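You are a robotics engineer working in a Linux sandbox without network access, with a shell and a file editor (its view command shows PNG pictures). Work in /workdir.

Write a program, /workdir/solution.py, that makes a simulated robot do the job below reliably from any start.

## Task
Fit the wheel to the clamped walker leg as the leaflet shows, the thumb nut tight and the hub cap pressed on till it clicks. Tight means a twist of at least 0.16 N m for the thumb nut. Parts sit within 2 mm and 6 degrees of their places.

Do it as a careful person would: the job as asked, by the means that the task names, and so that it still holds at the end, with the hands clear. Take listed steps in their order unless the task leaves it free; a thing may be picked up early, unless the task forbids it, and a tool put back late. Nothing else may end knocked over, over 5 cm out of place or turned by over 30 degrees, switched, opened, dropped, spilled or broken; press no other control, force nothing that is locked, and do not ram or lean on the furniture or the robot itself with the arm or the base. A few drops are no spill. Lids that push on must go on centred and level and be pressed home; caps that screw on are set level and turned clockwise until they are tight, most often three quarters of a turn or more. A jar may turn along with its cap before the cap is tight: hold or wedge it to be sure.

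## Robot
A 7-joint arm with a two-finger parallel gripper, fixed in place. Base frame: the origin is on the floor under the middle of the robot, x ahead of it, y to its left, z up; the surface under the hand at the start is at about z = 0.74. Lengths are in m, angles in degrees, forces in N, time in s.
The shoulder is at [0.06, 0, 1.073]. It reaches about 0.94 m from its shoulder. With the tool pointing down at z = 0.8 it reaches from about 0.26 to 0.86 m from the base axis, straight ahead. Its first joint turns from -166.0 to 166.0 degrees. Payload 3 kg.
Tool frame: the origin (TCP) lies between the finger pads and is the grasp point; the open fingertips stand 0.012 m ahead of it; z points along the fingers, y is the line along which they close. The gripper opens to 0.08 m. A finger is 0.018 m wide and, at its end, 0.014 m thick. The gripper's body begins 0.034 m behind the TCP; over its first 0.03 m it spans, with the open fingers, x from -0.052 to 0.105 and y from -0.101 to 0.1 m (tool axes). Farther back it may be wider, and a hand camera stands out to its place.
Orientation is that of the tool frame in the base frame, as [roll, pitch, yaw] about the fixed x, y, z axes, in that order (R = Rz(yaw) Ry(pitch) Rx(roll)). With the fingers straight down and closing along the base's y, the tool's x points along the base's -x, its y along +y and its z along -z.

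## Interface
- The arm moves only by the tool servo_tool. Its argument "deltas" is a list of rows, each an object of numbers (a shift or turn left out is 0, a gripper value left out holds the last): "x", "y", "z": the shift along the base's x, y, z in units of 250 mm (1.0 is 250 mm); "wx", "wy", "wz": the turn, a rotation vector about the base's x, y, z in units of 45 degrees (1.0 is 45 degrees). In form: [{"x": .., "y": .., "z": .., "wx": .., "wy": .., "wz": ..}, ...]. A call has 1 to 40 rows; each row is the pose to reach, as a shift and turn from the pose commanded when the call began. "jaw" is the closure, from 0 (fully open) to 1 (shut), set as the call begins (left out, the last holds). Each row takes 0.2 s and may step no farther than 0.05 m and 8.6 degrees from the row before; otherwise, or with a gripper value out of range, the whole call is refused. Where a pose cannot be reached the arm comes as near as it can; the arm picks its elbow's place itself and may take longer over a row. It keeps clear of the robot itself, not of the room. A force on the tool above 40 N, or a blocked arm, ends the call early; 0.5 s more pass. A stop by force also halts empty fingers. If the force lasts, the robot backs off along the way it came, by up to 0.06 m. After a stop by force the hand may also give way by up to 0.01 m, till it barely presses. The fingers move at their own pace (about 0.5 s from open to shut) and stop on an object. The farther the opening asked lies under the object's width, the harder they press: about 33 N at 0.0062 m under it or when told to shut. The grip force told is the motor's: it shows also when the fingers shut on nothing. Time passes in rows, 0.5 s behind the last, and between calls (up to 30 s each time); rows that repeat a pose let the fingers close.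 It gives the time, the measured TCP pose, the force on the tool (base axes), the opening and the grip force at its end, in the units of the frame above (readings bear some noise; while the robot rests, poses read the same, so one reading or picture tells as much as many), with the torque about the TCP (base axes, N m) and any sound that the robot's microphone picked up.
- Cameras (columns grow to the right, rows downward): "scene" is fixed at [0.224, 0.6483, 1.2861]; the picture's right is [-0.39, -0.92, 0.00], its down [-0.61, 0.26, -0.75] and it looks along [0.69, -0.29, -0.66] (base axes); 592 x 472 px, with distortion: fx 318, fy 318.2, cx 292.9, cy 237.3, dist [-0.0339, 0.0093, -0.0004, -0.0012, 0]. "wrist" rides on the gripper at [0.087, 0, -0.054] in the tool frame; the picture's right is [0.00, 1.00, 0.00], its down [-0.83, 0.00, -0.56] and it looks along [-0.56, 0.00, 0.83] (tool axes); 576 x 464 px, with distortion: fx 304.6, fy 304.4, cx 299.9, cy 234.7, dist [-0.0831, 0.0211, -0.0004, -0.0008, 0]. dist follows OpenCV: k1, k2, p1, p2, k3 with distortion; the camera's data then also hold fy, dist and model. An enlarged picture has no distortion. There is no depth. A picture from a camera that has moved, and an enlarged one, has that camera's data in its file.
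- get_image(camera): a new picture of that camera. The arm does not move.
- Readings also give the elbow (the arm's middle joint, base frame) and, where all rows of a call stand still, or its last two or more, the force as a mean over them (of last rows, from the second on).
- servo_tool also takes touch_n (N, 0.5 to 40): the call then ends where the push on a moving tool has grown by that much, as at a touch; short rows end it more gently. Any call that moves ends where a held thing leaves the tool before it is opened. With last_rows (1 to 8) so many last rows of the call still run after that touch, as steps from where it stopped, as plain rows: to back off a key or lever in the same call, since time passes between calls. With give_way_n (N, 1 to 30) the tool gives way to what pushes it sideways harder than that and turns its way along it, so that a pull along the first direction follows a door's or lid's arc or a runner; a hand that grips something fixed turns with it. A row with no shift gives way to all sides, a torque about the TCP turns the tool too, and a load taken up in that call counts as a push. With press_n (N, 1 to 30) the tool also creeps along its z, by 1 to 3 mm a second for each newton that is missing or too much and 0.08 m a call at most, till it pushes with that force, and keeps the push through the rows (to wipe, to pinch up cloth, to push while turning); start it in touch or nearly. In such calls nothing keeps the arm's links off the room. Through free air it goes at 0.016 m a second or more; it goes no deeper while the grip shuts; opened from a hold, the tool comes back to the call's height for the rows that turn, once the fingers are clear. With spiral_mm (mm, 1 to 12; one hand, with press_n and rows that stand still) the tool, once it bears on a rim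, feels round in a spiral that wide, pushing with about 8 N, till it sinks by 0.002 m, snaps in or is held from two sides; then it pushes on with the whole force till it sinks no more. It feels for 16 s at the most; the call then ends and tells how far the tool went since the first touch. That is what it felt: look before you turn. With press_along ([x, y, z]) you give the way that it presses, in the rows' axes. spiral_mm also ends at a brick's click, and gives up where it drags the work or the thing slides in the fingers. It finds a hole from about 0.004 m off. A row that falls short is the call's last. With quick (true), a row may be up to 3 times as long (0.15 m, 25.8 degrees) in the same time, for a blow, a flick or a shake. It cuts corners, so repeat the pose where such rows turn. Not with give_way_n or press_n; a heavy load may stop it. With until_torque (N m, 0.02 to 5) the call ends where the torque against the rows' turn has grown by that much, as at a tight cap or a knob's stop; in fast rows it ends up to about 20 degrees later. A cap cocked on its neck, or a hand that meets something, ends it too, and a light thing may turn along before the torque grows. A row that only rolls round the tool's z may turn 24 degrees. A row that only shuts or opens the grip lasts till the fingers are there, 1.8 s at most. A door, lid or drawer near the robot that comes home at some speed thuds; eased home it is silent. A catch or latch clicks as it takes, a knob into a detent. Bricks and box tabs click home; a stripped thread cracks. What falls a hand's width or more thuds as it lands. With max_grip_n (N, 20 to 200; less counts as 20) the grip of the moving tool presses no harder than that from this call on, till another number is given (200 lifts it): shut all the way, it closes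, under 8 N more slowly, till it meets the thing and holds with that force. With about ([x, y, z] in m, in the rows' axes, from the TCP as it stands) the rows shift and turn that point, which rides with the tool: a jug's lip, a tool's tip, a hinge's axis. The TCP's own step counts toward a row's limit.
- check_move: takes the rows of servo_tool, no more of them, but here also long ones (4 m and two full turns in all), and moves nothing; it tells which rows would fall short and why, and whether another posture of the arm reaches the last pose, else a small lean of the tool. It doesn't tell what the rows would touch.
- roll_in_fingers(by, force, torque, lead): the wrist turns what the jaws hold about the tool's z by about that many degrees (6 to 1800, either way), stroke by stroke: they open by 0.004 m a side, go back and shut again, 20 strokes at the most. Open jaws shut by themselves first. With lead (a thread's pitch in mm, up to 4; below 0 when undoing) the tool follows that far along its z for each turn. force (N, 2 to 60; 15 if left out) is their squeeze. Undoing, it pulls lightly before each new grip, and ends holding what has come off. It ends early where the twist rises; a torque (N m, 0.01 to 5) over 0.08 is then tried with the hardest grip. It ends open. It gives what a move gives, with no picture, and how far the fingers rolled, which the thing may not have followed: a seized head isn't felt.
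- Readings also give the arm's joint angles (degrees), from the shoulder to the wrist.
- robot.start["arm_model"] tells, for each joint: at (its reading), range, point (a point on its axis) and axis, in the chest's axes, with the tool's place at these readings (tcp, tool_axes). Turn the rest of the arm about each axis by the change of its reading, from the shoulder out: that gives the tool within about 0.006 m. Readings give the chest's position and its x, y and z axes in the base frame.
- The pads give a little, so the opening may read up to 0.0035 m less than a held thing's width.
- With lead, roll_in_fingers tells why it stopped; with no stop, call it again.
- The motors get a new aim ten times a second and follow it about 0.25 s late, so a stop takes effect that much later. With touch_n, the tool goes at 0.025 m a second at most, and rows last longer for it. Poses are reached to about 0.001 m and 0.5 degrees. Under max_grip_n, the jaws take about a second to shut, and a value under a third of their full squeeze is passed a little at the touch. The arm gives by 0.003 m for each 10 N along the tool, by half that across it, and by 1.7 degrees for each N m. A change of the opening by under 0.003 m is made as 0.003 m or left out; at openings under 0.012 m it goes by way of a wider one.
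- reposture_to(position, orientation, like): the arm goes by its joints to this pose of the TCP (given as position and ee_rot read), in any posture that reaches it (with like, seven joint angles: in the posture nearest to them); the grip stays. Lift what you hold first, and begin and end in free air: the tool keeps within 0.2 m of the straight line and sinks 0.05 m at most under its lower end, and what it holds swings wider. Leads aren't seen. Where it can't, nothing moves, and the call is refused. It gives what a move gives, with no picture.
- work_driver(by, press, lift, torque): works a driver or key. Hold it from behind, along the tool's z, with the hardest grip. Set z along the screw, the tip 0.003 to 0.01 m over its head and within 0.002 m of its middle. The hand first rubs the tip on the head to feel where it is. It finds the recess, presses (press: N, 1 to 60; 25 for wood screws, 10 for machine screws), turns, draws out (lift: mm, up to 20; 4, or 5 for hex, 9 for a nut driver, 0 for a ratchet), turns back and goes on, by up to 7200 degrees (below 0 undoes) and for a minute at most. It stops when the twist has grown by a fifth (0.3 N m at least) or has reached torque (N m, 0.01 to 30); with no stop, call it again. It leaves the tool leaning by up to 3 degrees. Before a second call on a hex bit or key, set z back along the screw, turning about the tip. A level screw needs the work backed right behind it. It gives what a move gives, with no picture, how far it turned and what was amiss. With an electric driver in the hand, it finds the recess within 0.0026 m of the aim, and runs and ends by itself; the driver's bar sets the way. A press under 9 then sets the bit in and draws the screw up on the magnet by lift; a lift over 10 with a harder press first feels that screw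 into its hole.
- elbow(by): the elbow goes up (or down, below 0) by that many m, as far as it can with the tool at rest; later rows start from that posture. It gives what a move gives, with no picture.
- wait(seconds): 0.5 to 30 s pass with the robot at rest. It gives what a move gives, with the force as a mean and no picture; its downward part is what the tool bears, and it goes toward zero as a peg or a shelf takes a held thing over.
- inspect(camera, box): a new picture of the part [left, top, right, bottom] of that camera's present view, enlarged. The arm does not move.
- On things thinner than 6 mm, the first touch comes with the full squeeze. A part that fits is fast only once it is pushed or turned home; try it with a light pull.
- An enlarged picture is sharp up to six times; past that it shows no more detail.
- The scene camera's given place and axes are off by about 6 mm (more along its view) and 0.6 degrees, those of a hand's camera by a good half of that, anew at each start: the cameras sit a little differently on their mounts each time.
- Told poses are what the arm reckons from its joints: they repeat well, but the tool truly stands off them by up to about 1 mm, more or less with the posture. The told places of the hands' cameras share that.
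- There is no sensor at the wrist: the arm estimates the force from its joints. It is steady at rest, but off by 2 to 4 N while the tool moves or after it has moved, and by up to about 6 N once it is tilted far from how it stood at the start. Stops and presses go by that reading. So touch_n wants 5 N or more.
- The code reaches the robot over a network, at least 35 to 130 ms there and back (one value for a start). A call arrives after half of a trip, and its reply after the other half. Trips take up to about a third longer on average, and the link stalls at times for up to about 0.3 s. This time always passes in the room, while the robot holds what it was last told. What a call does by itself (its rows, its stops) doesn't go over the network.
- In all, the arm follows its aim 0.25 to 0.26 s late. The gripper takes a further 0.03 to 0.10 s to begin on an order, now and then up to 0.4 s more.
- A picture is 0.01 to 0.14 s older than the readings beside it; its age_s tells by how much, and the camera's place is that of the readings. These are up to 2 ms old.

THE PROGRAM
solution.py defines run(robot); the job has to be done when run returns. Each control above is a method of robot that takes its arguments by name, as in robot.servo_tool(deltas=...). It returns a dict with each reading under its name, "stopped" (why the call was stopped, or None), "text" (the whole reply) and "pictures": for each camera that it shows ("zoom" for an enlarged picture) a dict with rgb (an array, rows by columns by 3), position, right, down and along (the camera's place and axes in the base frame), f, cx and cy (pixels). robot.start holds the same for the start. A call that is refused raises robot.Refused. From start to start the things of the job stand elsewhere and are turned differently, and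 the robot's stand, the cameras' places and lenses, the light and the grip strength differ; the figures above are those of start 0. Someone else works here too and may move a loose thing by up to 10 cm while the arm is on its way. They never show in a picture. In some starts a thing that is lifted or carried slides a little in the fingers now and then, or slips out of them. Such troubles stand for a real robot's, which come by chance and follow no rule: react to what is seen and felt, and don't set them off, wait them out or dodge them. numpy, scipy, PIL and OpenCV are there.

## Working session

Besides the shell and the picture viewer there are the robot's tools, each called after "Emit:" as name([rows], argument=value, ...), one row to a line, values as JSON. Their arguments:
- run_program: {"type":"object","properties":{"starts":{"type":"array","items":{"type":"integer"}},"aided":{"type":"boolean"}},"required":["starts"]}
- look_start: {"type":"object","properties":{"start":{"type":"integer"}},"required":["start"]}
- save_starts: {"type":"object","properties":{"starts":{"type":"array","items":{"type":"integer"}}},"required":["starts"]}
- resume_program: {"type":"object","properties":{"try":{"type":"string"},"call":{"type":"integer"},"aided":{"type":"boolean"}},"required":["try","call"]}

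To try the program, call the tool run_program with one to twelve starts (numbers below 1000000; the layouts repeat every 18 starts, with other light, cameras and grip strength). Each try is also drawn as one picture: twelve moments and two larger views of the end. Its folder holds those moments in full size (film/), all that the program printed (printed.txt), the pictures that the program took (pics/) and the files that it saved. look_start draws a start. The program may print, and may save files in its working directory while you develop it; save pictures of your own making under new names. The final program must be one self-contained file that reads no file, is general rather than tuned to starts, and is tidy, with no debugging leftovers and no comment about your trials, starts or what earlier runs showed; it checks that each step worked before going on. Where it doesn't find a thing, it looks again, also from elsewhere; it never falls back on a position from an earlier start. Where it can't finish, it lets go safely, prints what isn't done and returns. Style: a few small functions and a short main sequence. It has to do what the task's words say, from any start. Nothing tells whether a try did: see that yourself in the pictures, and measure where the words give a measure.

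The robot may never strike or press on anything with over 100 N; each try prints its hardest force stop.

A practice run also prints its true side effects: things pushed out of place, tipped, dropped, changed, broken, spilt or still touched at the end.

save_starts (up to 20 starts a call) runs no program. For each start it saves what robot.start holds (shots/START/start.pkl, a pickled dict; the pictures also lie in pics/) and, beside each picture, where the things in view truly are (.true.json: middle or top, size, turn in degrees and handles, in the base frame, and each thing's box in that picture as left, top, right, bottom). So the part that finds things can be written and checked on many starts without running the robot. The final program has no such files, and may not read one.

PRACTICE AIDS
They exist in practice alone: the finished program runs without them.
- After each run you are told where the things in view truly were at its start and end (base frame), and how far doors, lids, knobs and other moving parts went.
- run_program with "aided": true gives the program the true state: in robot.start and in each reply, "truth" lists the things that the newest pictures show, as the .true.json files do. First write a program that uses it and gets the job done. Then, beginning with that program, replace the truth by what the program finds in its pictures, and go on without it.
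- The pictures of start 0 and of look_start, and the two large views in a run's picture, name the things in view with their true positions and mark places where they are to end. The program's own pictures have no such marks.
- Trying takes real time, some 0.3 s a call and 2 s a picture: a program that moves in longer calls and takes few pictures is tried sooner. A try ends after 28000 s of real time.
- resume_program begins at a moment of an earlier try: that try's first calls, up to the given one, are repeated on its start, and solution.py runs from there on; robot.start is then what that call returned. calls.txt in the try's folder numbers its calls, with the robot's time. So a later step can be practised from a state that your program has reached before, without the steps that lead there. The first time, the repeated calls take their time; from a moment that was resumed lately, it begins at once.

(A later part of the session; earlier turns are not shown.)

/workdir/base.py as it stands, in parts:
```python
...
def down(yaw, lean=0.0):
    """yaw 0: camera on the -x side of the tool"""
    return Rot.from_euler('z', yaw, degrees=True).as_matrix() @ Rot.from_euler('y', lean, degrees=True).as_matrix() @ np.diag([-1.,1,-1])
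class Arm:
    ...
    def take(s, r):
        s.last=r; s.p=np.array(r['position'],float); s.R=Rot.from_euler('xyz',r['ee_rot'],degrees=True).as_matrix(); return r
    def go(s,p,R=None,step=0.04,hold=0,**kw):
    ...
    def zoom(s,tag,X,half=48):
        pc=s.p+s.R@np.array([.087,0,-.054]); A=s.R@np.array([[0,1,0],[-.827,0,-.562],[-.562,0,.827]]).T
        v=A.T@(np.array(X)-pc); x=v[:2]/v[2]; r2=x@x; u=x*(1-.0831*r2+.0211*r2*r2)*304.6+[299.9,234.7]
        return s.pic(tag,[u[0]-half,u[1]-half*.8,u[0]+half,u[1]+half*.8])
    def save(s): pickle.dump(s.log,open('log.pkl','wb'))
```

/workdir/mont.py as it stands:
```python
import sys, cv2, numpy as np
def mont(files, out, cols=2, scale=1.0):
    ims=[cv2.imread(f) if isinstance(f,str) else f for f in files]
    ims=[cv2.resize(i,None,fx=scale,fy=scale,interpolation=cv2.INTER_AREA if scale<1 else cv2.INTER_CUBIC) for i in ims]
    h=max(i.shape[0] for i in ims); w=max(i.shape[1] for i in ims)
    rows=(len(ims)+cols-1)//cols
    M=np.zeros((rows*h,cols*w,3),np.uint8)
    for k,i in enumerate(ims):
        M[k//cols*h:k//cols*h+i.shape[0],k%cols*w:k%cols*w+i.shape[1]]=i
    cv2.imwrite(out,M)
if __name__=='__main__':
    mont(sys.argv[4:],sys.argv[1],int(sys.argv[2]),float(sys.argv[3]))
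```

View /workdir/pics/m1.png

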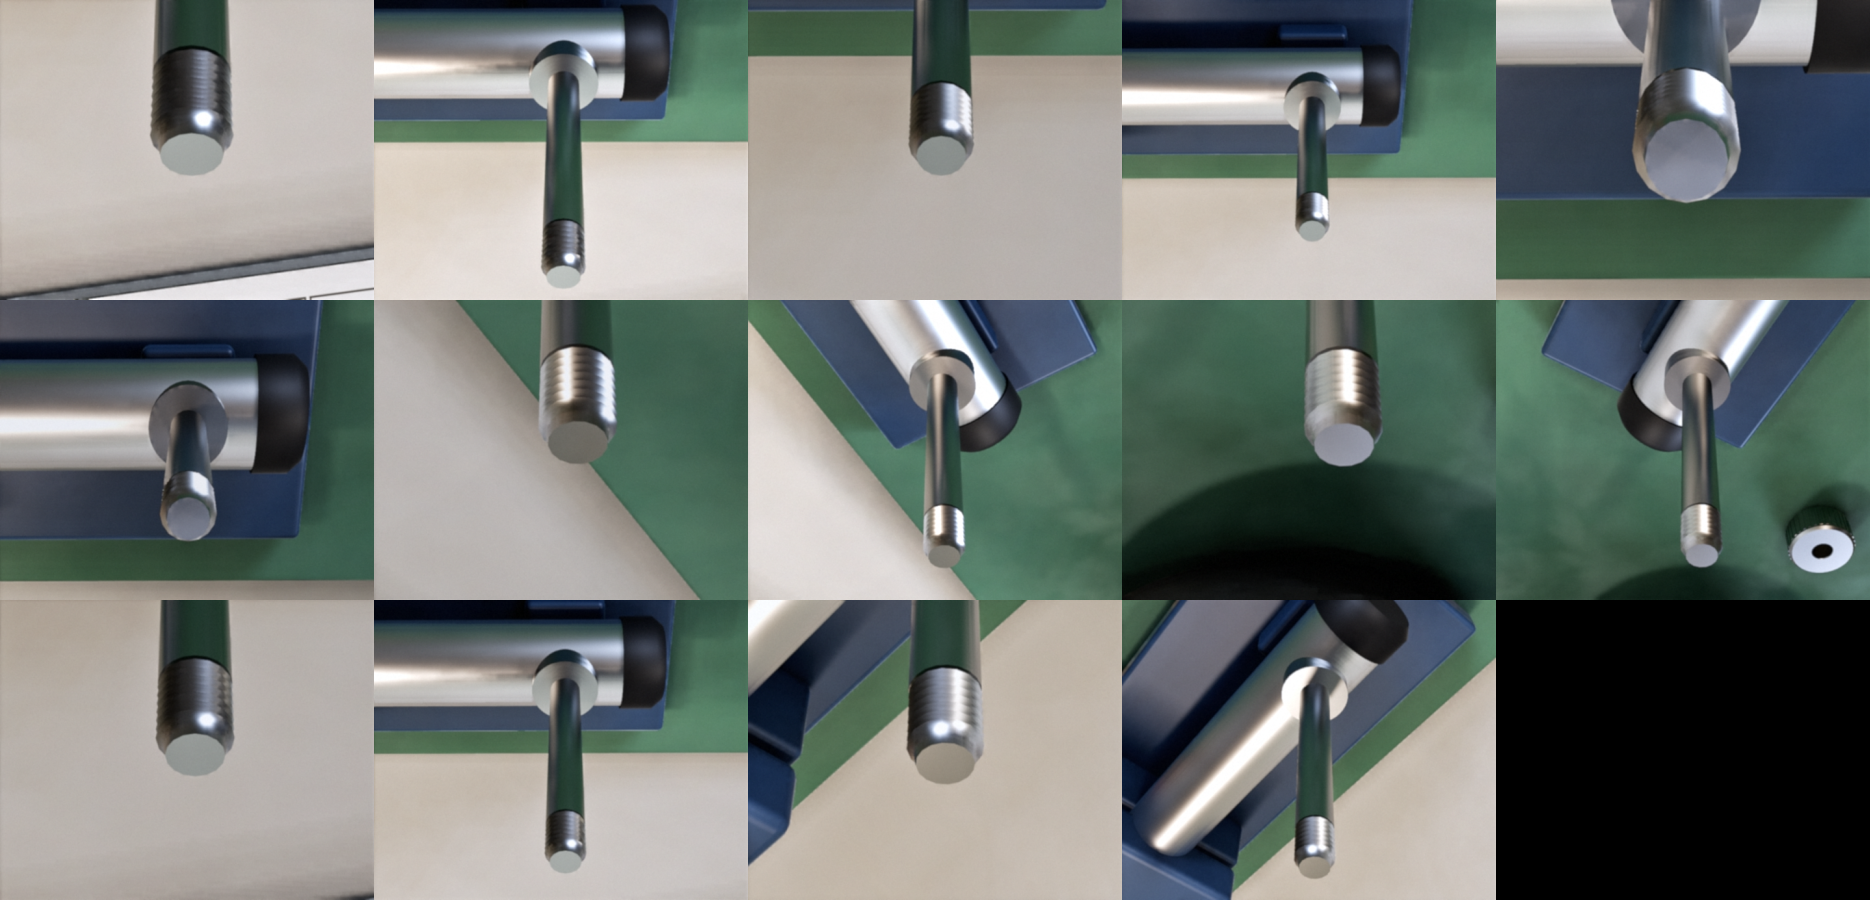

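```bash
cd /workdir; cat > vis.py <<'E'
import numpy as np, cv2, pickle
from scipy.spatial.transform import Rotation as Rot
from scipy.optimize import least_squares
from scipy import ndimage as ndi
np.set_printoptions(precision=3,suppress=True,linewidth=200)
class View:
    def __init__(s,c,mount=np.zeros(6)):
        s.rgb=c['rgb']; s.C0=np.array(c['position'],float)
        u,_,vt=np.linalg.svd(np.array([c['right'],c['down'],c['along']],float).T); s.A0=u@vt
        s.f=np.array([c['f'],c.get('fy',c['f'])]); s.c=np.array([c['cx'],c['cy']]); s.k=np.array(c.get('dist',np.zeros(5)),float)
        s.set(mount)
    def set(s,m):
        s.C=s.C0+s.A0@m[:3]; s.A=s.A0@Rot.from_rotvec(m[3:6]).as_matrix(); return s
    def px(s,X):
        v=(np.asarray(X)-s.C)@s.A; x=v[...,:2]/v[...,2:]; r2=(x*x).sum(-1,keepdims=True)
        k1,k2,p1,p2,k3=s.k; a,b=x[...,:1],x[...,1:]
        x=x*(1+k1*r2+k2*r2**2+k3*r2**3)+np.concatenate([2*p1*a*b+p2*(r2+2*a*a),p1*(r2+2*b*b)+2*p2*a*b],-1)
        return x*s.f+s.c
    def ray(s,u):
        x=(np.asarray(u,float)-s.c)/s.f
        return np.concatenate([x,np.ones_like(x[...,:1])],-1)@s.A.T
    def plane(s,u,z):
        d=s.ray(u); return s.C+d*((z-s.C[2])/d[...,2:])
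    def ortho(s,X,half,res):
        g=np.arange(-half,half+res/2,res); P=np.stack(np.broadcast_arrays(X[0]+g[None],X[1]+g[:,None],X[2]),-1)
        u=s.px(P).astype(np.float32); return cv2.remap(s.rgb,u[...,0],u[...,1],cv2.INTER_LINEAR)
E
cat > cal1.py <<'E'
from vis import *
L=pickle.load(open('runs/004_start0/log.pkl','rb'))
V=[];E=[]
for l in L[:11]:
    v=View(l['cam']); im=v.rgb.astype(np.float32)
    red=im[...,0]-(im[...,1]+im[...,2])/2; red=red/(im[...,0]+20)
    m=(red>0.55).astype(np.uint8); m=cv2.morphologyEx(m,cv2.MORPH_OPEN,np.ones((5,5)))
    cs,h=cv2.findContours(m,cv2.RETR_CCOMP,cv2.CHAIN_APPROX_NONE)
    cs=sorted(cs,key=cv2.contourArea)[::-1][:2]
    G=cv2.GaussianBlur(im[...,1]+im[...,2]-im[...,0]*0.0,(0,0),1.0)
    pts=[]
    for c in cs:
        (cx,cy),(w,h),a=cv2.fitEllipse(c); t=np.linspace(0,2*np.pi,90,endpoint=False); a=np.radians(a); R=np.array([[np.cos(a),-np.sin(a)],[np.sin(a),np.cos(a)]])
        p=np.c_[w/2*np.cos(t),h/2*np.sin(t)]@R.T+[cx,cy]; n=np.c_[np.cos(t)/w,np.sin(t)/h]@R.T; n/=np.linalg.norm(n,axis=1)[:,None]
        s=np.arange(-4,4.01,.25); q=p[:,None]+n[:,None]*s[None,:,None]
        pr=ndi.map_coordinates(G,[q[...,1],q[...,0]],order=3); g=np.abs(np.gradient(pr,axis=1))**4
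        pts.append(p+n*((g*s).sum(1)/g.sum(1))[:,None])
    V.append(v);E.append(pts)
def run(mode):
    if mode=='tcp':
        for v,l in zip(V,L):
            v.C0=l['p']+l['R']@np.array([.087,0,-.054]); v.A0=l['R']@Rot.from_matrix(np.array([[0,1,0],[-.827,0,-.562],[-.562,0,.827]]).T).as_matrix()
    def res(x,split=False):
        out=[]
        for v,pts in zip(V,E):
            v.set(x[:6]); o=[]
            for p,r in zip(pts,x[9:11]):
                o.append(np.linalg.norm(v.plane(p,x[8])[:,:2]-x[6:8],axis=1)-r)
            out.append(np.concatenate(o)*1e3)
        return out if split else np.concatenate(out)
    s=least_squares(res,np.r_[np.zeros(6),.455,.22,.763,.01,.006],x_scale=1e-3)
    print(mode,'mount mm',s.x[:3]*1e3,'deg',np.degrees(s.x[3:6]),'X',s.x[6:]*1e3,'rms',np.sqrt(np.mean(s.fun**2)))
    for v,pts,l in zip(V,E,L):
        v.set(s.x[:6])
        f=lambda X:np.concatenate([np.linalg.norm(v.plane(p,X[2])[:,:2]-X[:2],axis=1)-r for p,r in zip(pts,s.x[9:11])])*1e3
        t=least_squares(f,s.x[6:9],x_scale=1e-3); t2=least_squares(lambda X:f(np.r_[X,s.x[8]]),s.x[6:8],x_scale=1e-3)
        print((t.x-s.x[6:9])*1e3,np.sqrt(np.mean(t.fun**2)).round(3),(t2.x-s.x[6:8])*1e3, 'cam in tool',l['R'].T@(v.C-l['p'])*1e3)
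    return s.x
x=run('cam'); np.save('mount0.npy',x[:6]); run('tcp')
E
python3 cal1.py
```

```text
cam mount mm [-1.715 -0.651 -0.82 ] deg [-0.055 -0.185 -0.106] X [455.375 220.267 761.754   9.446   6.251] rms 0.12894929671261776
[-0.066 -0.016  0.002] 0.016 [-0.064 -0.016] cam in tool [ 87.514  -2.671 -52.363]
[ 0.082 -0.133 -0.139] 0.02 [ 0.011 -0.135] cam in tool [ 87.713  -2.963 -52.659]
[ 0.125 -0.033 -0.008] 0.017 [ 0.123 -0.033] cam in tool [ 87.413  -2.463 -52.658]
[-0.036 -0.334 -0.249] 0.012 [-0.162 -0.232] cam in tool [ 87.614  -3.263 -52.258]
[ 0.066 -0.161  0.073] 0.013 [ 0.104 -0.127] cam in tool [ 87.515  -2.671 -52.562]
[ 0.064 -0.07   0.303] 0.013 [0.167 0.12 ] cam in tool [ 88.166  -2.404 -52.556]
[-0.076 -0.204  0.129] 0.021 [-0.123 -0.124] cam in tool [ 88.436  -1.317 -52.614]
[0.09  0.233 0.006] 0.011 [0.094 0.233] cam in tool [ 87.207  -2.339 -52.513]
[ 0.026  0.055 -0.164] 0.013 [-0.049  0.14 ] cam in tool [ 86.972  -2.141 -52.509]
[-0.003  0.219 -0.197] 0.03 [-0.045  0.215] cam in tool [ 87.145  -2.734 -52.609]
[-0.072 -0.044  0.018] 0.012 [-0.056 -0.044] cam in tool [ 87.763  -2.651 -52.483]
tcp mount mm [-1.744 -0.541 -0.504] deg [-0.047 -0.286  0.086] X [455.176 220.847 763.153   9.457   6.258] rms 0.09301978647897272
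[-0.022  0.119  0.13 ] 0.014 [0.099 0.124] cam in tool [ 87.731  -1.744 -54.113]
[ 0.306 -0.061 -0.357] 0.02 [ 0.125 -0.067] cam in tool [ 87.731  -1.744 -54.113]
[ 0.008 -0.192 -0.11 ] 0.017 [-0.019 -0.195] cam in tool [ 87.731  -1.744 -54.113]
[-0.067  0.176  0.195] 0.011 [0.032 0.096] cam in tool [ 87.731  -1.744 -54.113]
[ 0.127  0.108 -0.022] 0.012 [0.115 0.098] cam in tool [ 87.731  -1.744 -54.113]
[ 0.035 -0.053  0.105] 0.011 [0.071 0.013] cam in tool [ 87.731  -1.744 -54.113]
[-0.054 -0.063 -0.055] 0.019 [-0.034 -0.096] cam in tool [ 87.731  -1.744 -54.113]
[-0.148 -0.029  0.026] 0.01 [-0.129 -0.028] cam in tool [ 87.731  -1.744 -54.113]
[-0.123 -0.037 -0.044] 0.012 [-0.144 -0.014] cam in tool [ 87.731  -1.744 -54.113]
[ 0.001  0.002 -0.252] 0.03 [-0.053 -0.002] cam in tool [ 87.731  -1.744 -54.113]
[-0.143  0.069  0.086] 0.011 [-0.064  0.071] cam in tool [ 87.731  -1.744 -54.113]
```

```bash
cd /workdir; cat >> vis.py <<'E'
MOUNT_R=Rot.from_matrix(np.array([[0,1,0],[-.827,0,-.562],[-.562,0,.827]]).T).as_matrix()
def tview(l,m):
    v=View(l['cam']); v.C0=l['p']+l['R']@np.array([.087,0,-.054]); v.A0=l['R']@MOUNT_R; return v.set(m)
M0=np.r_[np.array([-1.744,-.541,-.504])*1e-3,np.radians([-.047,-.286,.086])]
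def edges(v,X,r,w,arc=None,n=72,sig=1.0):
    im=cv2.GaussianBlur(np.sqrt(v.rgb.astype(np.float32)+4),(0,0),sig)
    t=np.linspace(0,2*np.pi,n,endpoint=False); e=np.c_[np.cos(t),np.sin(t),0*t]
    if arc:
        d=(v.C-X)*[1,1,0]; d/=np.linalg.norm(d); e=e[e@d*arc>0.2]
    s=np.linspace(-w,w,41); q=v.px(X+e[:,None]*(r+s)[None,:,None])
    pr=np.stack([ndi.map_coordinates(im[...,c],[q[...,1],q[...,0]],order=1,mode='nearest') for c in range(3)],-1)
    g=(np.gradient(pr,axis=1)**2).sum(-1); g=(g/(g.max(1,keepdims=True)+1e-9))**6
    return v.px(X+e*(r+(g*s).sum(1)/(g.sum(1)+1e-9))[:,None])
def fitcirc(V,X,r,ws=(1e-3,5e-4,3e-4,3e-4),arc=None):
    x=np.r_[X,r]
    for w in ws:
        P=[edges(v,x[:3],x[3],w,arc) for v in V]
        s=least_squares(lambda x:np.concatenate([np.linalg.norm(v.plane(p,x[2])[:,:2]-x[:2],axis=1)-x[3] for v,p in zip(V,P)])*1e3,x,x_scale=1e-3,loss='cauchy',f_scale=.1); x=s.x
    return x,np.median(np.abs(s.fun))
E
cat > geo.py <<'E'
from vis import *
from mont import mont
L=pickle.load(open('runs/004_start0/log.pkl','rb'));L3=pickle.load(open('runs/003_start0/log.pkl','rb'))
ims=[]
for k,X,half in (('bearing',[.4552,.2208,.7632],.02),('washer',[.4552,.2958,.7596],.02),('sleeve',[.529,.389,.7635],.02),('nut',[.518,.503,.7625],.02),('cap',[.525,.321,.763],.02),('wheel',[.522,.631,.7835],.02),('axle',[.615,.4458,.8645],.02),('axle2',[.615,.4458,.80],.02)):
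    V=[tview(l,M0) for l in L3+L if l['tag']==k and 'dist' not in l['cam']]
    if k=='cap': V=V[:2]
    for v in (V[0],V[-2] if k not in('axle','axle2','bearing','wheel') else V[4] if k!='wheel' else V[2]):
        o=v.ortho(np.array(X),half,1e-4)[...,::-1].copy()
        if k=='sleeve': o=(255*(o/255)**.5).astype(np.uint8)
        for i in range(0,401,10): cv2.line(o,(i,200-(6 if i%50==0 else 2)),(i,200+(6 if i%50==0 else 2)),(255,255,0)); cv2.line(o,(200-(6 if i%50==0 else 2),i),(200+(6 if i%50==0 else 2),i),(255,255,0))
        ims.append(o)
mont(ims,'pics/m1.png',4,1)
E
python3 geo.py
```

```text
(no output)
```

View /workdir/pics/m1.png

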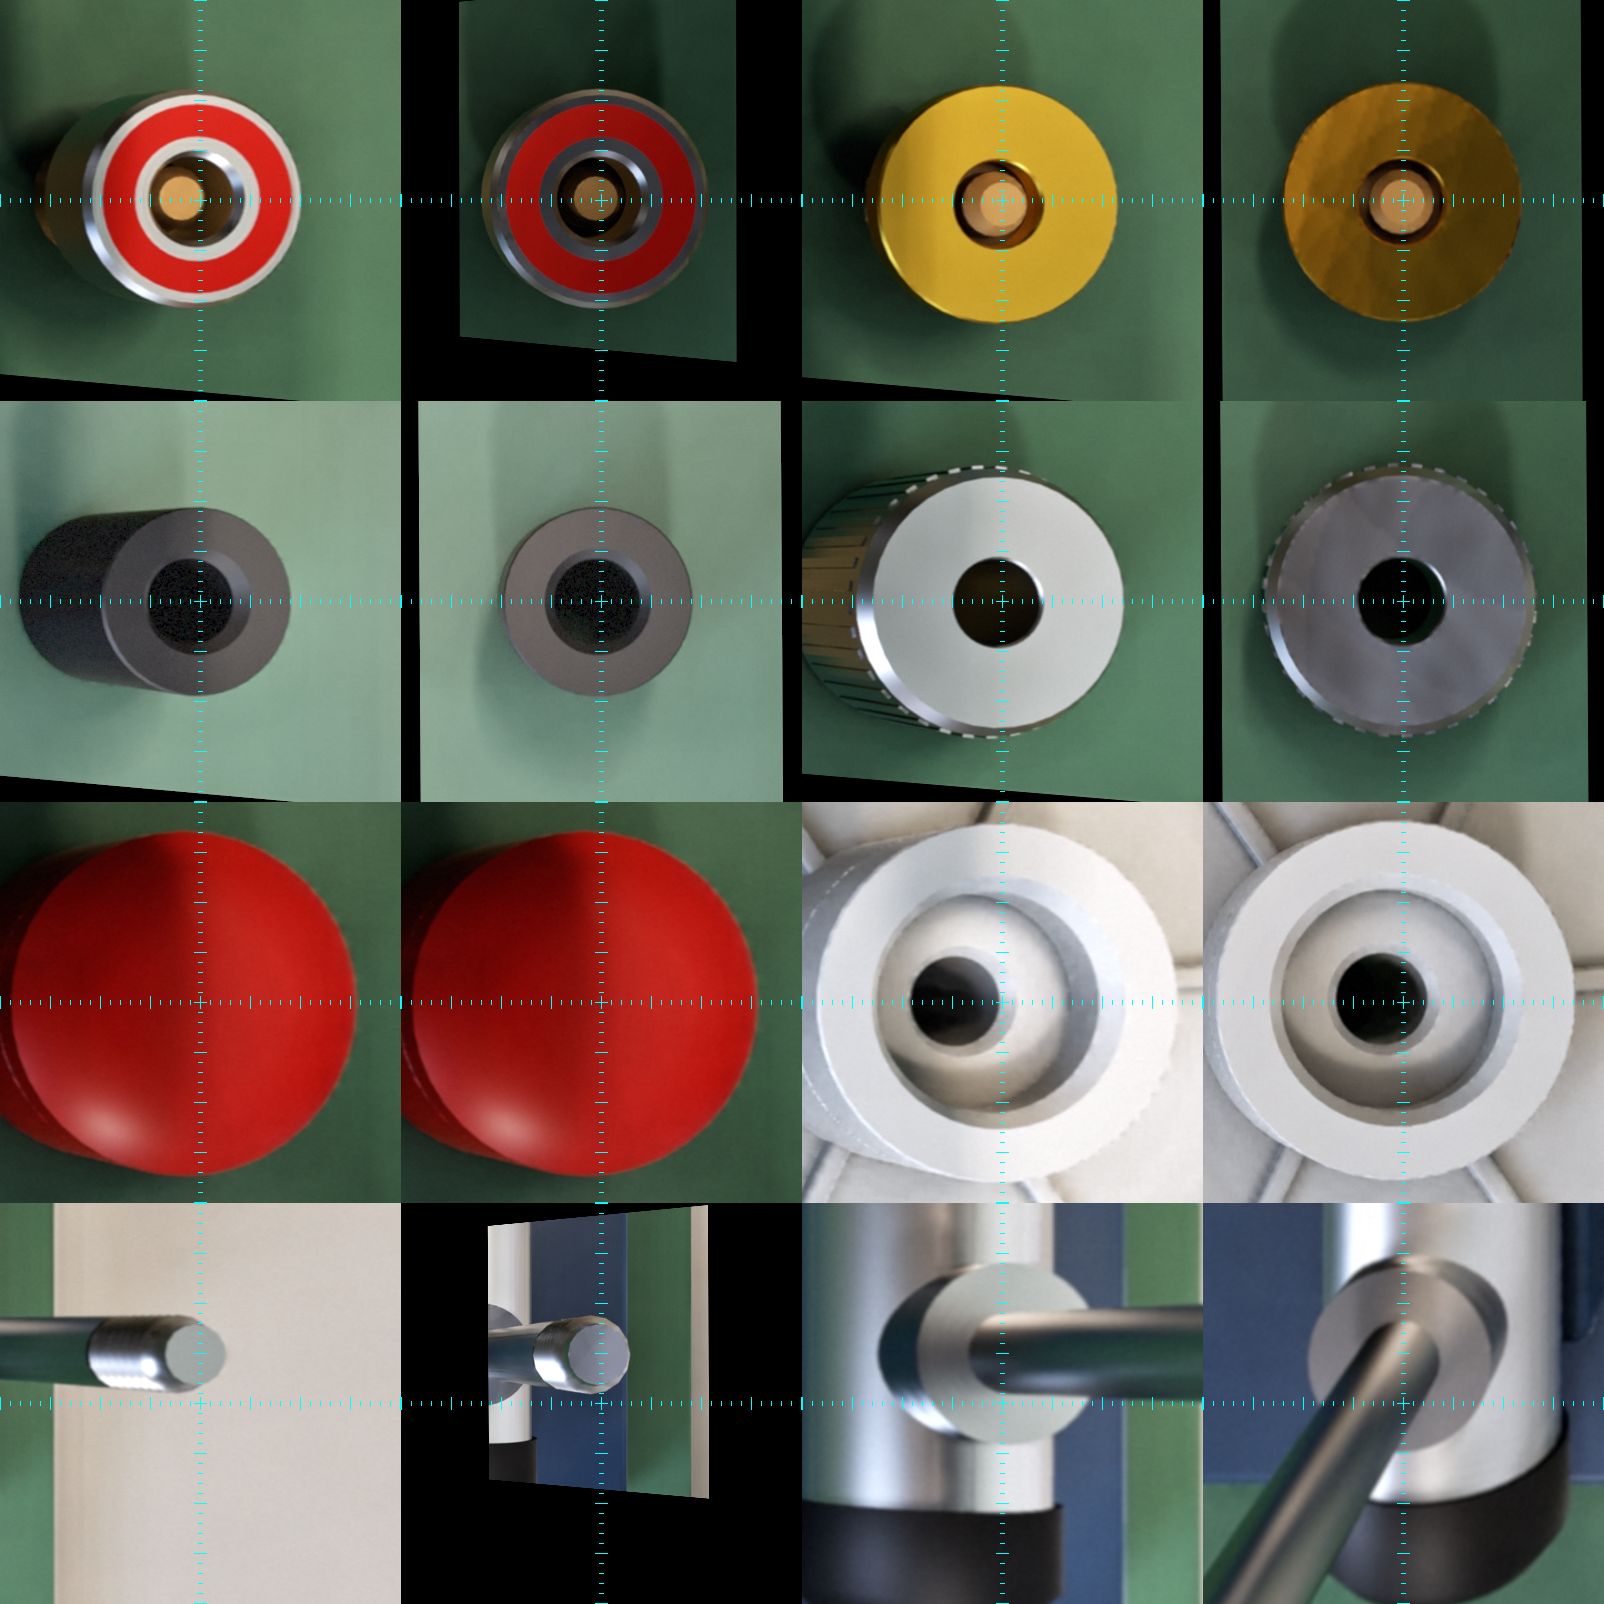

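```bash
cd /workdir; cat > geo2.py <<'E'
from vis import *
L=pickle.load(open('runs/004_start0/log.pkl','rb'));L3=pickle.load(open('runs/003_start0/log.pkl','rb'))
for k,X,cs in (('bearing',[.4552,.2208,.7632],[(9.45,0,None),(6.25,0,None),(4.8,0,None),(10.4,0,None)]),('washer',[.4552,.2958,.7593],[(11.8,0,None),(4.5,0,None)]),('sleeve',[.5288,.389,.7632],[(9.3,0,None),(5.2,0,None),(9.5,-14,1)]),('nut',[.518,.503,.762],[(12.5,0,None),(4.5,0,None)]),('cap',[.525,.321,.7605],[(17.3,0,None)]),('wheel',[.5212,.631,.783],[(18,0,None),(12.5,0,None),(11.2,-1.5,-1),(4.5,-8,None),(5.6,-7,None)]),('axle',[.6148,.4408,.864],[(3,0,None)]),('axle2',[.615,.4408,.8005],[(9,0,None)])):
    V=[tview(l,M0) for l in L3+L if l['tag']==k and 'dist' not in l['cam']]
    if k=='cap': V=V[:2]
    for r,dz,arc in cs:
        x,e=fitcirc(V,np.array(X)+[0,0,dz/1e3],r/1e3,ws=(7e-4,5e-4,3e-4,3e-4),arc=arc); print(k,x*1e3,e)
V=[tview(l,M0) for l in L3+L if l['tag']=='wheel']
for v in (V[5],V[7]):
    pass
from mont import mont
mont([v.ortho(np.array([.5212,.631,z]),.07,2e-4)[...,::-1] for v,z in ((V[5],.777),(V[7],.777))],'pics/m1.png',2,1)
for r,z in ((50,777),(53,777),(48,777)):
    print(r,fitcirc([V[0],V[2],V[5],V[7]],np.array([.5212,.631,z/1e3]),r/1e3,ws=(2e-3,1.5e-3,1e-3,1e-3))[0]*1e3)
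E
python3 geo2.py
```

```text
bearing [455.162 220.851 763.154   9.427] 0.08523321251026166
bearing [455.189 220.865 763.146   6.28 ] 0.07937700524966815
bearing [455.182 220.866 763.138   4.814] 0.10087922077303821
bearing [455.178 220.857 763.071  10.452] 0.09056758245723756
washer [455.185 296.133 758.834  11.969] 0.10158191881614806
washer [455.21  296.161 758.819   4.436] 0.10532890196980571
sleeve [528.797 389.056 763.155   9.468] 0.06844873980072635
sleeve [528.675 389.038 763.678   5.297] 0.07732974950161367
sleeve [528.876 389.022 749.478   9.561] 0.04568057118705792
nut [517.829 502.966 762.315  12.531] 0.09745079447808033
nut [517.89  503.041 761.993   4.372] 0.08945913719832307
cap [525.298 321.257 760.318  17.632] 0.037322308231016454
wheel [521.21  630.915 783.693  17.997] 0.08666478943570623
wheel [521.276 630.84  783.914  12.593] 0.09765382615819877
wheel [521.352 630.887 782.534  10.999] 0.04536798012064972
wheel [522.033 630.874 774.396   4.562] 0.1618416283008235
wheel [521.658 630.868 775.752   4.6  ] 0.12477329797722872
axle [614.842 441.    864.316   3.036] 0.0710529869608757
axle2 [614.921 441.002 801.025   9.098] 0.09658541559945474
50 [521.766 630.789 777.123  51.772]
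53 [521.261 630.811 778.048  51.765]
48 [521.157 630.913 777.674  47.809]
```

View /workdir/pics/m1.png

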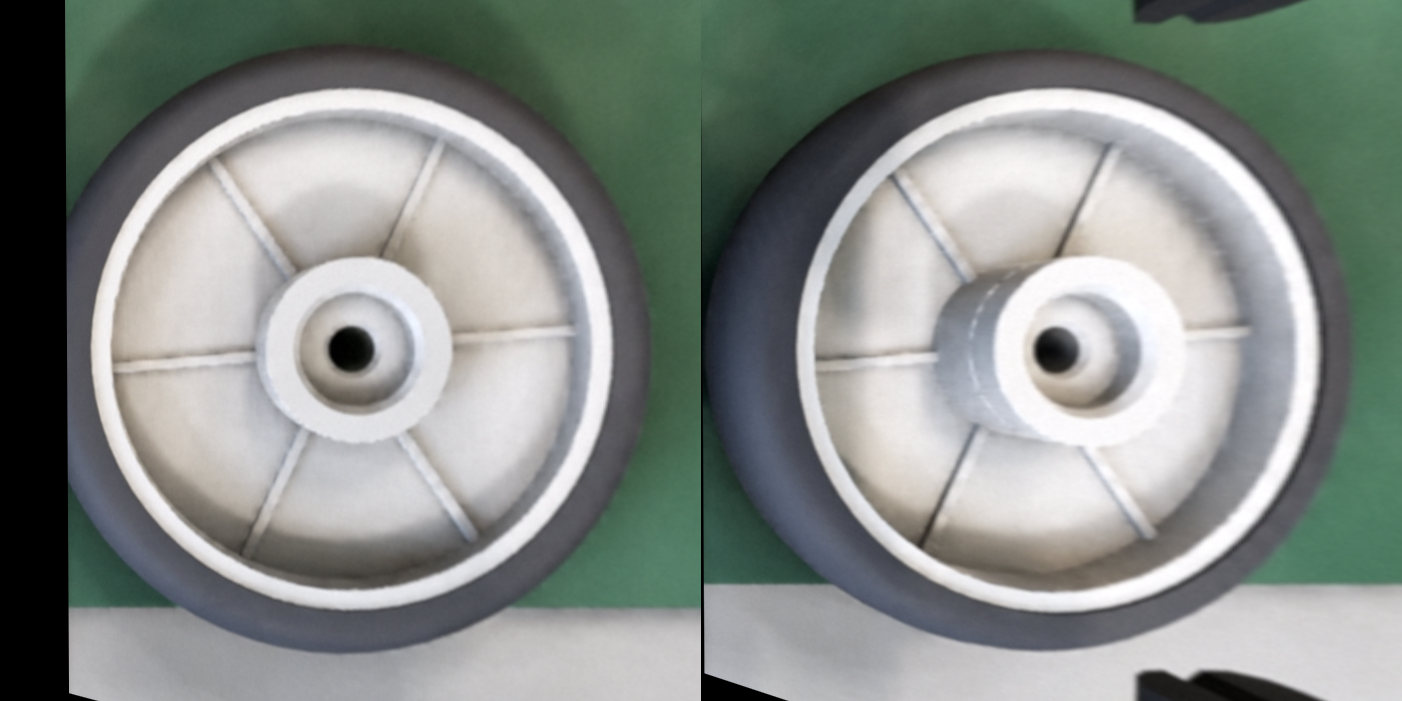

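```bash
cd /workdir; cat base.py > solution.py; cat >> solution.py <<'E'
AX=np.array([.6148,.441,.8643])
def jaw(a,w,**kw):
    r=a.take(a.r.servo_tool(deltas=[{}]*3,jaw=float(np.clip(1-w/.08,0,1)),**kw)); print('jaw',w,r['grip_width'],r['grasp_force'],r['ft_force'],r['stopped'],r['position']); return r
def exact(a,p,R=None):
    a.go(p,R,hold=2)
    e=np.array(p)-a.p
    if np.linalg.norm(e)>3e-4: a.go(a.cp+e,hold=2); print('  after corr',np.round((a.p-p)*1e3,2))
def part(a,tag,X,ztcp,w,bottom,zrel):
    R=down(0)
    a.go([a.p[0],a.p[1],.91],R); a.go([X[0],X[1],.91],R,jaw=1-(w+.014)/.08)
    exact(a,[X[0],X[1],ztcp+.025]); exact(a,[X[0],X[1],ztcp]); jaw(a,0); a.zoom(tag+'grip',a.p,70)
    a.go([X[0],X[1],ztcp+.01],step=.005);a.go([X[0],X[1],.91]); a.go([AX[0],AX[1],.91])
    off=ztcp-bottom
    exact(a,[AX[0],AX[1],AX[2]+off+.004]); a.zoom(tag+'above',a.p+[0,0,-.005],70)
    r=a.go([a.cp[0],a.cp[1],AX[2]+off-.008],step=.001,touch_n=8); print(r['text']); a.zoom(tag+'on',a.p+[0,0,-.005],70)
    r=a.go([a.cp[0],a.cp[1],zrel],step=.002,touch_n=8); print(r['text'])
    r=jaw(a,w+.008); print(r['text'])
    a.go([AX[0],AX[1],.90]); a.zoom(tag+'after',AX-[0,0,.03],90)
def run(robot):
    a=Arm(robot)
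    a.go([0.50,0.42,1.0],down(0))
    part(a,'sleeve',[.5288,.389],.764,.019,.7492,.834)
    part(a,'bearing',[.4552,.2208],.768,.022,.756,.834)
    part(a,'wheel',[.5212,.631],.785,.036,.7495,.849)
    part(a,'bearing',[.5302,.2209],.770,.022,.756,.862)
    a.save()
E
```

```text
(no output)
```

Emit:
run_program(starts=[0])

```text
start 0: the program ran to its end; ended at 101 s after 78 calls; force stops 0; side effects: none; picture: runs/005_start0/film.png
truly, at the start (base frame, m): spacer sleeve middle [0.529, 0.388, 0.756], turned 49.0 degrees; wheel bearing middle [0.455, 0.22, 0.759], turned -90.0 degrees; walker wheel middle [0.522, 0.63, 0.766], turned -5.0 degrees; wheel bearing middle [0.53, 0.22, 0.759], turned -90.0 degrees; brass washer middle [0.455, 0.295, 0.758], turned -90.0 degrees; thumb nut middle [0.518, 0.502, 0.755], turned 47.0 degrees; hub cap middle [0.525, 0.32, 0.757], turned -90.0 degrees; clamped walker leg middle [0.615, 0.333, 0.806], turned -90.0 degrees; wheel kit board middle [0.53, 0.42, 0.75], turned -90.0 degrees; day cup middle [0.61, 0.026, 0.755], turned -90.0 degrees
truly, at the end (base frame, m): walker wheel middle [0.615, 0.441, 0.834], turned -5.0 degrees; wheel bearing middle [0.615, 0.44, 0.849], turned -91.0 degrees; brass washer middle [0.455, 0.295, 0.758], turned -90.0 degrees; thumb nut middle [0.518, 0.502, 0.755], turned 47.0 degrees; hub cap middle [0.525, 0.32, 0.757], turned -90.0 degrees; clamped walker leg middle [0.615, 0.333, 0.806], turned -90.0 degrees; wheel kit board middle [0.53, 0.42, 0.75], turned -90.0 degrees; walker wheel leaflet middle [0.896, 0.491, 0.873], turned -77.0 degrees; day cup middle [0.68, 0.047, 0.755], turned -90.0 degrees; day cup middle [0.61, 0.026, 0.755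], turned -90.0 degrees
0356 0.0 None
go [0.5309 0.2214 0.77  ] err mm [-0.9  0.  -0.1] deg [-0.  -0.   0.4] F [1.2, -1.3, -0.8] w 0.0356 0.0 None
  after corr [-0.2  0.5 -0.1]
jaw 0 0.0209 33.3 [1.3, -1.4, -0.8] None [0.53, 0.2214, 0.7699]
go [0.5302 0.2209 0.78  ] err mm [-0.7 -0.6 -0.3] deg [-0.  -0.   0.4] F [1.6, -1.5, -2.6] w 0.0208 33.1 None
go [0.5302 0.2209 0.91  ] err mm [-0.8  0.  -0.5] deg [-0.1 -0.   0.4] F [0.9, -1.4, -1.4] w 0.0208 33.4 None
go [0.6148 0.441  0.91  ] err mm [ 0.2 -0.4 -0.3] deg [-0.1 -0.   0.4] F [-0.4, -2.3, -0.7] w 0.0208 33.1 None
go [0.6148 0.441  0.8823] err mm [-0.2 -0.1  0.3] deg [-0.  -0.   0.4] F [0.2, -1.6, -0.7] w 0.0208 33.1 None
go [0.615  0.4411 0.882 ] err mm [-0.5 -0.2  0.6] deg [-0.  -0.   0.4] F [0.2, -1.6, -0.7] w 0.0208 32.8 None
  after corr [-0.3 -0.1  0.3]
go [0.615  0.4411 0.8703] err mm [-0.2 -0.6 -0.2] deg [-0.  -0.   0.4] F [0.1, -1.8, 0.5] w 0.0208 33.2 None
t: 97.3
position: [0.6148, 0.4405, 0.8701]
ee_rot: [-180.0, 0.0, -179.6]
ft_force: [0.1, -1.8, 0.5]
wrist_torque: [0.2, -0.12, -0.13]
grip_width: 0.0208
grasp_force: 33.2
joint angles: [35.1, 41.4, 4.1, 87.9, -3.6, 50.9, 40.1]
elbow: [0.278, 0.1598, 1.2559]
joints allow a turn about the tool's z of: [100.0, -270.0]
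chest position: [0.0001, 0.0001, 1.073]
chest axes: [[1.0, 0.0, 0.0], [0.0, 1.0, 0.0], [0.0, 0.0, 1.0]]
go [0.615  0.4411 0.862 ] err mm [-0.1 -0.1  1.8] deg [ 0.  -0.1  0.4] F [-0.7, -2.6, 4.1] w 0.0208 32.9 None
t: 99.1
position: [0.6149, 0.441, 0.8638]
ee_rot: [-180.0, 0.1, -179.6]
ft_force: [-0.7, -2.6, 4.1]
wrist_torque: [0.19, 0.0, -0.04]
grip_width: 0.0208
grasp_force: 32.9
joint angles: [35.1, 42.1, 4.1, 87.7, -3.6, 50.3, 40.1]
elbow: [0.28, 0.162, 1.252]
joints allow a turn about the tool's z of: [100.0, -270.0]
chest position: [-0.0, 0.0, 1.073]
chest axes: [[1.0, 0.0, 0.0001], [0.0, 1.0, 0.0001], [-0.0001, -0.0001, 1.0]]
jaw 0.03 0.0301 1.3 [-0.7, -3.0, 4.6] None [0.6152, 0.4409, 0.8639]
t: 100.3
position: [0.6152, 0.4409, 0.8639]
ee_rot: [-180.0, 0.1, -179.6]
ft_force: [-0.7, -3.0, 4.6]
mean force: [-0.7, -2.93, 4.57]
wrist_torque: [0.12, 0.03, -0.1]
grip_width: 0.0301
grasp_force: 1.3
joint angles: [35.1, 42.1, 4.1, 87.7, -3.6, 50.3, 40.1]
elbow: [0.28, 0.162, 1.252]
joints allow a turn about the tool's z of: [100.0, -270.0]
chest position: [-0.0, 0.0, 1.073]
chest axes: [[1.0, 0.0, 0.0001], [0.0, 1.0, 0.0001], [-0.0001, -0.0001, 1.0]]
go [0.6148 0.441  0.9   ] err mm [-0.4  0.1 -1.2] deg [-0.  -0.   0.4] F [0.8, -2.1, -2.0] w 0.0298 0.0 None
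```

```bash
cd /workdir; grep -E "^(go|jaw|  after|sound|[a-z ]*click)" runs/005_start0/printed.txt | cut -c1-140 | sed -n '6,12p;19,27p;33,42p'; cat > show.py <<'E'
import pickle,sys,cv2
from mont import mont
L=pickle.load(open(sys.argv[1]+'/log.pkl','rb'))
ims=[]
for l in L:
    i=l['cam']['rgb'][...,::-1].copy(); cv2.putText(i,l['tag'],(5,25),0,.9,(0,255,255),2); ims.append(i)
mont(ims,'pics/m1.png',int(sys.argv[2]),float(sys.argv[3]))
E
python3 show.py runs/005_start0 4 .7
```

```text
go [0.5286 0.3891 0.7643] err mm [ 0.4 -0.2 -0.4] deg [-0.  -0.1 -0.1] F [0.4, -0.2, -0.9] w 0.0328 0.0 None
  after corr [ 0.2 -0.1 -0.1]
jaw 0 0.0182 33.2 [0.3, -0.3, -0.8] None [0.5289, 0.3889, 0.7638]
go [0.5288 0.389  0.774 ] err mm [ 0.  -0.6  0.3] deg [-0.  -0.1 -0.1] F [0.2, -0.4, -1.9] w 0.0182 32.8 None
go [0.5288 0.389  0.91  ] err mm [-0.2 -0.5  0.1] deg [0. 0. 0.] F [1.0, -1.1, -2.4] w 0.0182 32.7 None
go [0.6148 0.441  0.91  ] err mm [ 0.  -0.6  0.1] deg [ 0.  -0.  -0.1] F [-1.2, -1.6, -0.9] w 0.0182 33.1 None
go [0.6148 0.441  0.8831] err mm [ 0.   0.1 -0.1] deg [-0.  -0.1 -0.1] F [0.8, -1.8, -0.6] w 0.0182 32.7 None
go [0.4552 0.2208 0.793 ] err mm [0.4 0.3 0. ] deg [-0.  -0.1 -0.1] F [-0.2, -1.7, 0.9] w 0.0362 0.1 None
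go [0.4548 0.2205 0.793 ] err mm [ 0.2 -0.5  0.1] deg [-0.  -0.1 -0.1] F [-0.1, -1.5, 0.6] w 0.0362 0.1 None
  after corr [-0.2 -0.8  0.1]
go [0.4552 0.2208 0.768 ] err mm [0.  0.2 0. ] deg [-0.  -0.1 -0.1] F [-1.2, -1.5, 0.7] w 0.0362 0.0 None
jaw 0 0.0211 32.7 [-1.2, -1.5, 0.7] None [0.4552, 0.221, 0.768]
go [0.4552 0.2208 0.778 ] err mm [-0.2  0.1 -0.6] deg [-0.  -0.1 -0.1] F [-0.9, -1.4, -1.3] w 0.0211 33.6 None
go [0.4552 0.2208 0.91  ] err mm [-0.7 -0.7  0.1] deg [-0.  -0.1 -0.1] F [0.0, -1.2, -1.9] w 0.0211 33.0 None
go [0.6148 0.441  0.91  ] err mm [ 0.  -0.6  0.2] deg [-0.  -0.1 -0.1] F [0.8, -1.5, -0.3] w 0.0211 33.1 None
go [0.6148 0.441  0.8803] err mm [ 0.  -0.4  0.3] deg [-0.  -0.1 -0.1] F [-1.0, -1.2, 0.3] w 0.0211 33.3 None
go [0.6148 0.441  0.9   ] err mm [ 0.1 -0.1 -0.1] deg [0. 0. 0.] F [0.2, -0.6, -0.6] w 0.0301 0.0 None
go [0.6149 0.4409 0.91  ] err mm [-0.1 -0.3 -0.5] deg [ 0.  -0.  -0.1] F [0.3, -1.0, -1.5] w 0.0301 0.1 None
go [0.5212 0.631  0.91  ] err mm [-0.4 -0.4 -0.1] deg [-0.1 -0.1 -0.2] F [0.0, -2.7, -1.4] w 0.0502 0.1 None
go [0.5212 0.631  0.81  ] err mm [-0.2 -0.7 -0.7] deg [ 0.  -0.  -0.1] F [-0.4, -1.9, -0.2] w 0.0502 0.2 None
go [0.5214 0.6317 0.8107] err mm [-0.2 -0.2 -0.4] deg [ 0.  -0.  -0.1] F [-0.2, -2.1, -0.8] w 0.0502 0.1 None
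  after corr [0.  0.5 0.3]
go [0.5212 0.631  0.785 ] err mm [-0.3 -0.5 -0.7] deg [ 0.  -0.  -0.1] F [0.1, -1.5, -0.8] w 0.0502 0.1 None
go [0.5215 0.6315 0.7857] err mm [-0.1 -0.  -0.3] deg [ 0.  -0.  -0.1] F [0.1, -1.7, -1.4] w 0.0502 0.1 None
  after corr [0.2 0.5 0.4]
jaw 0 0.0355 32.9 [0.1, -1.4, -1.3] None [0.5215, 0.6315, 0.7854]
```

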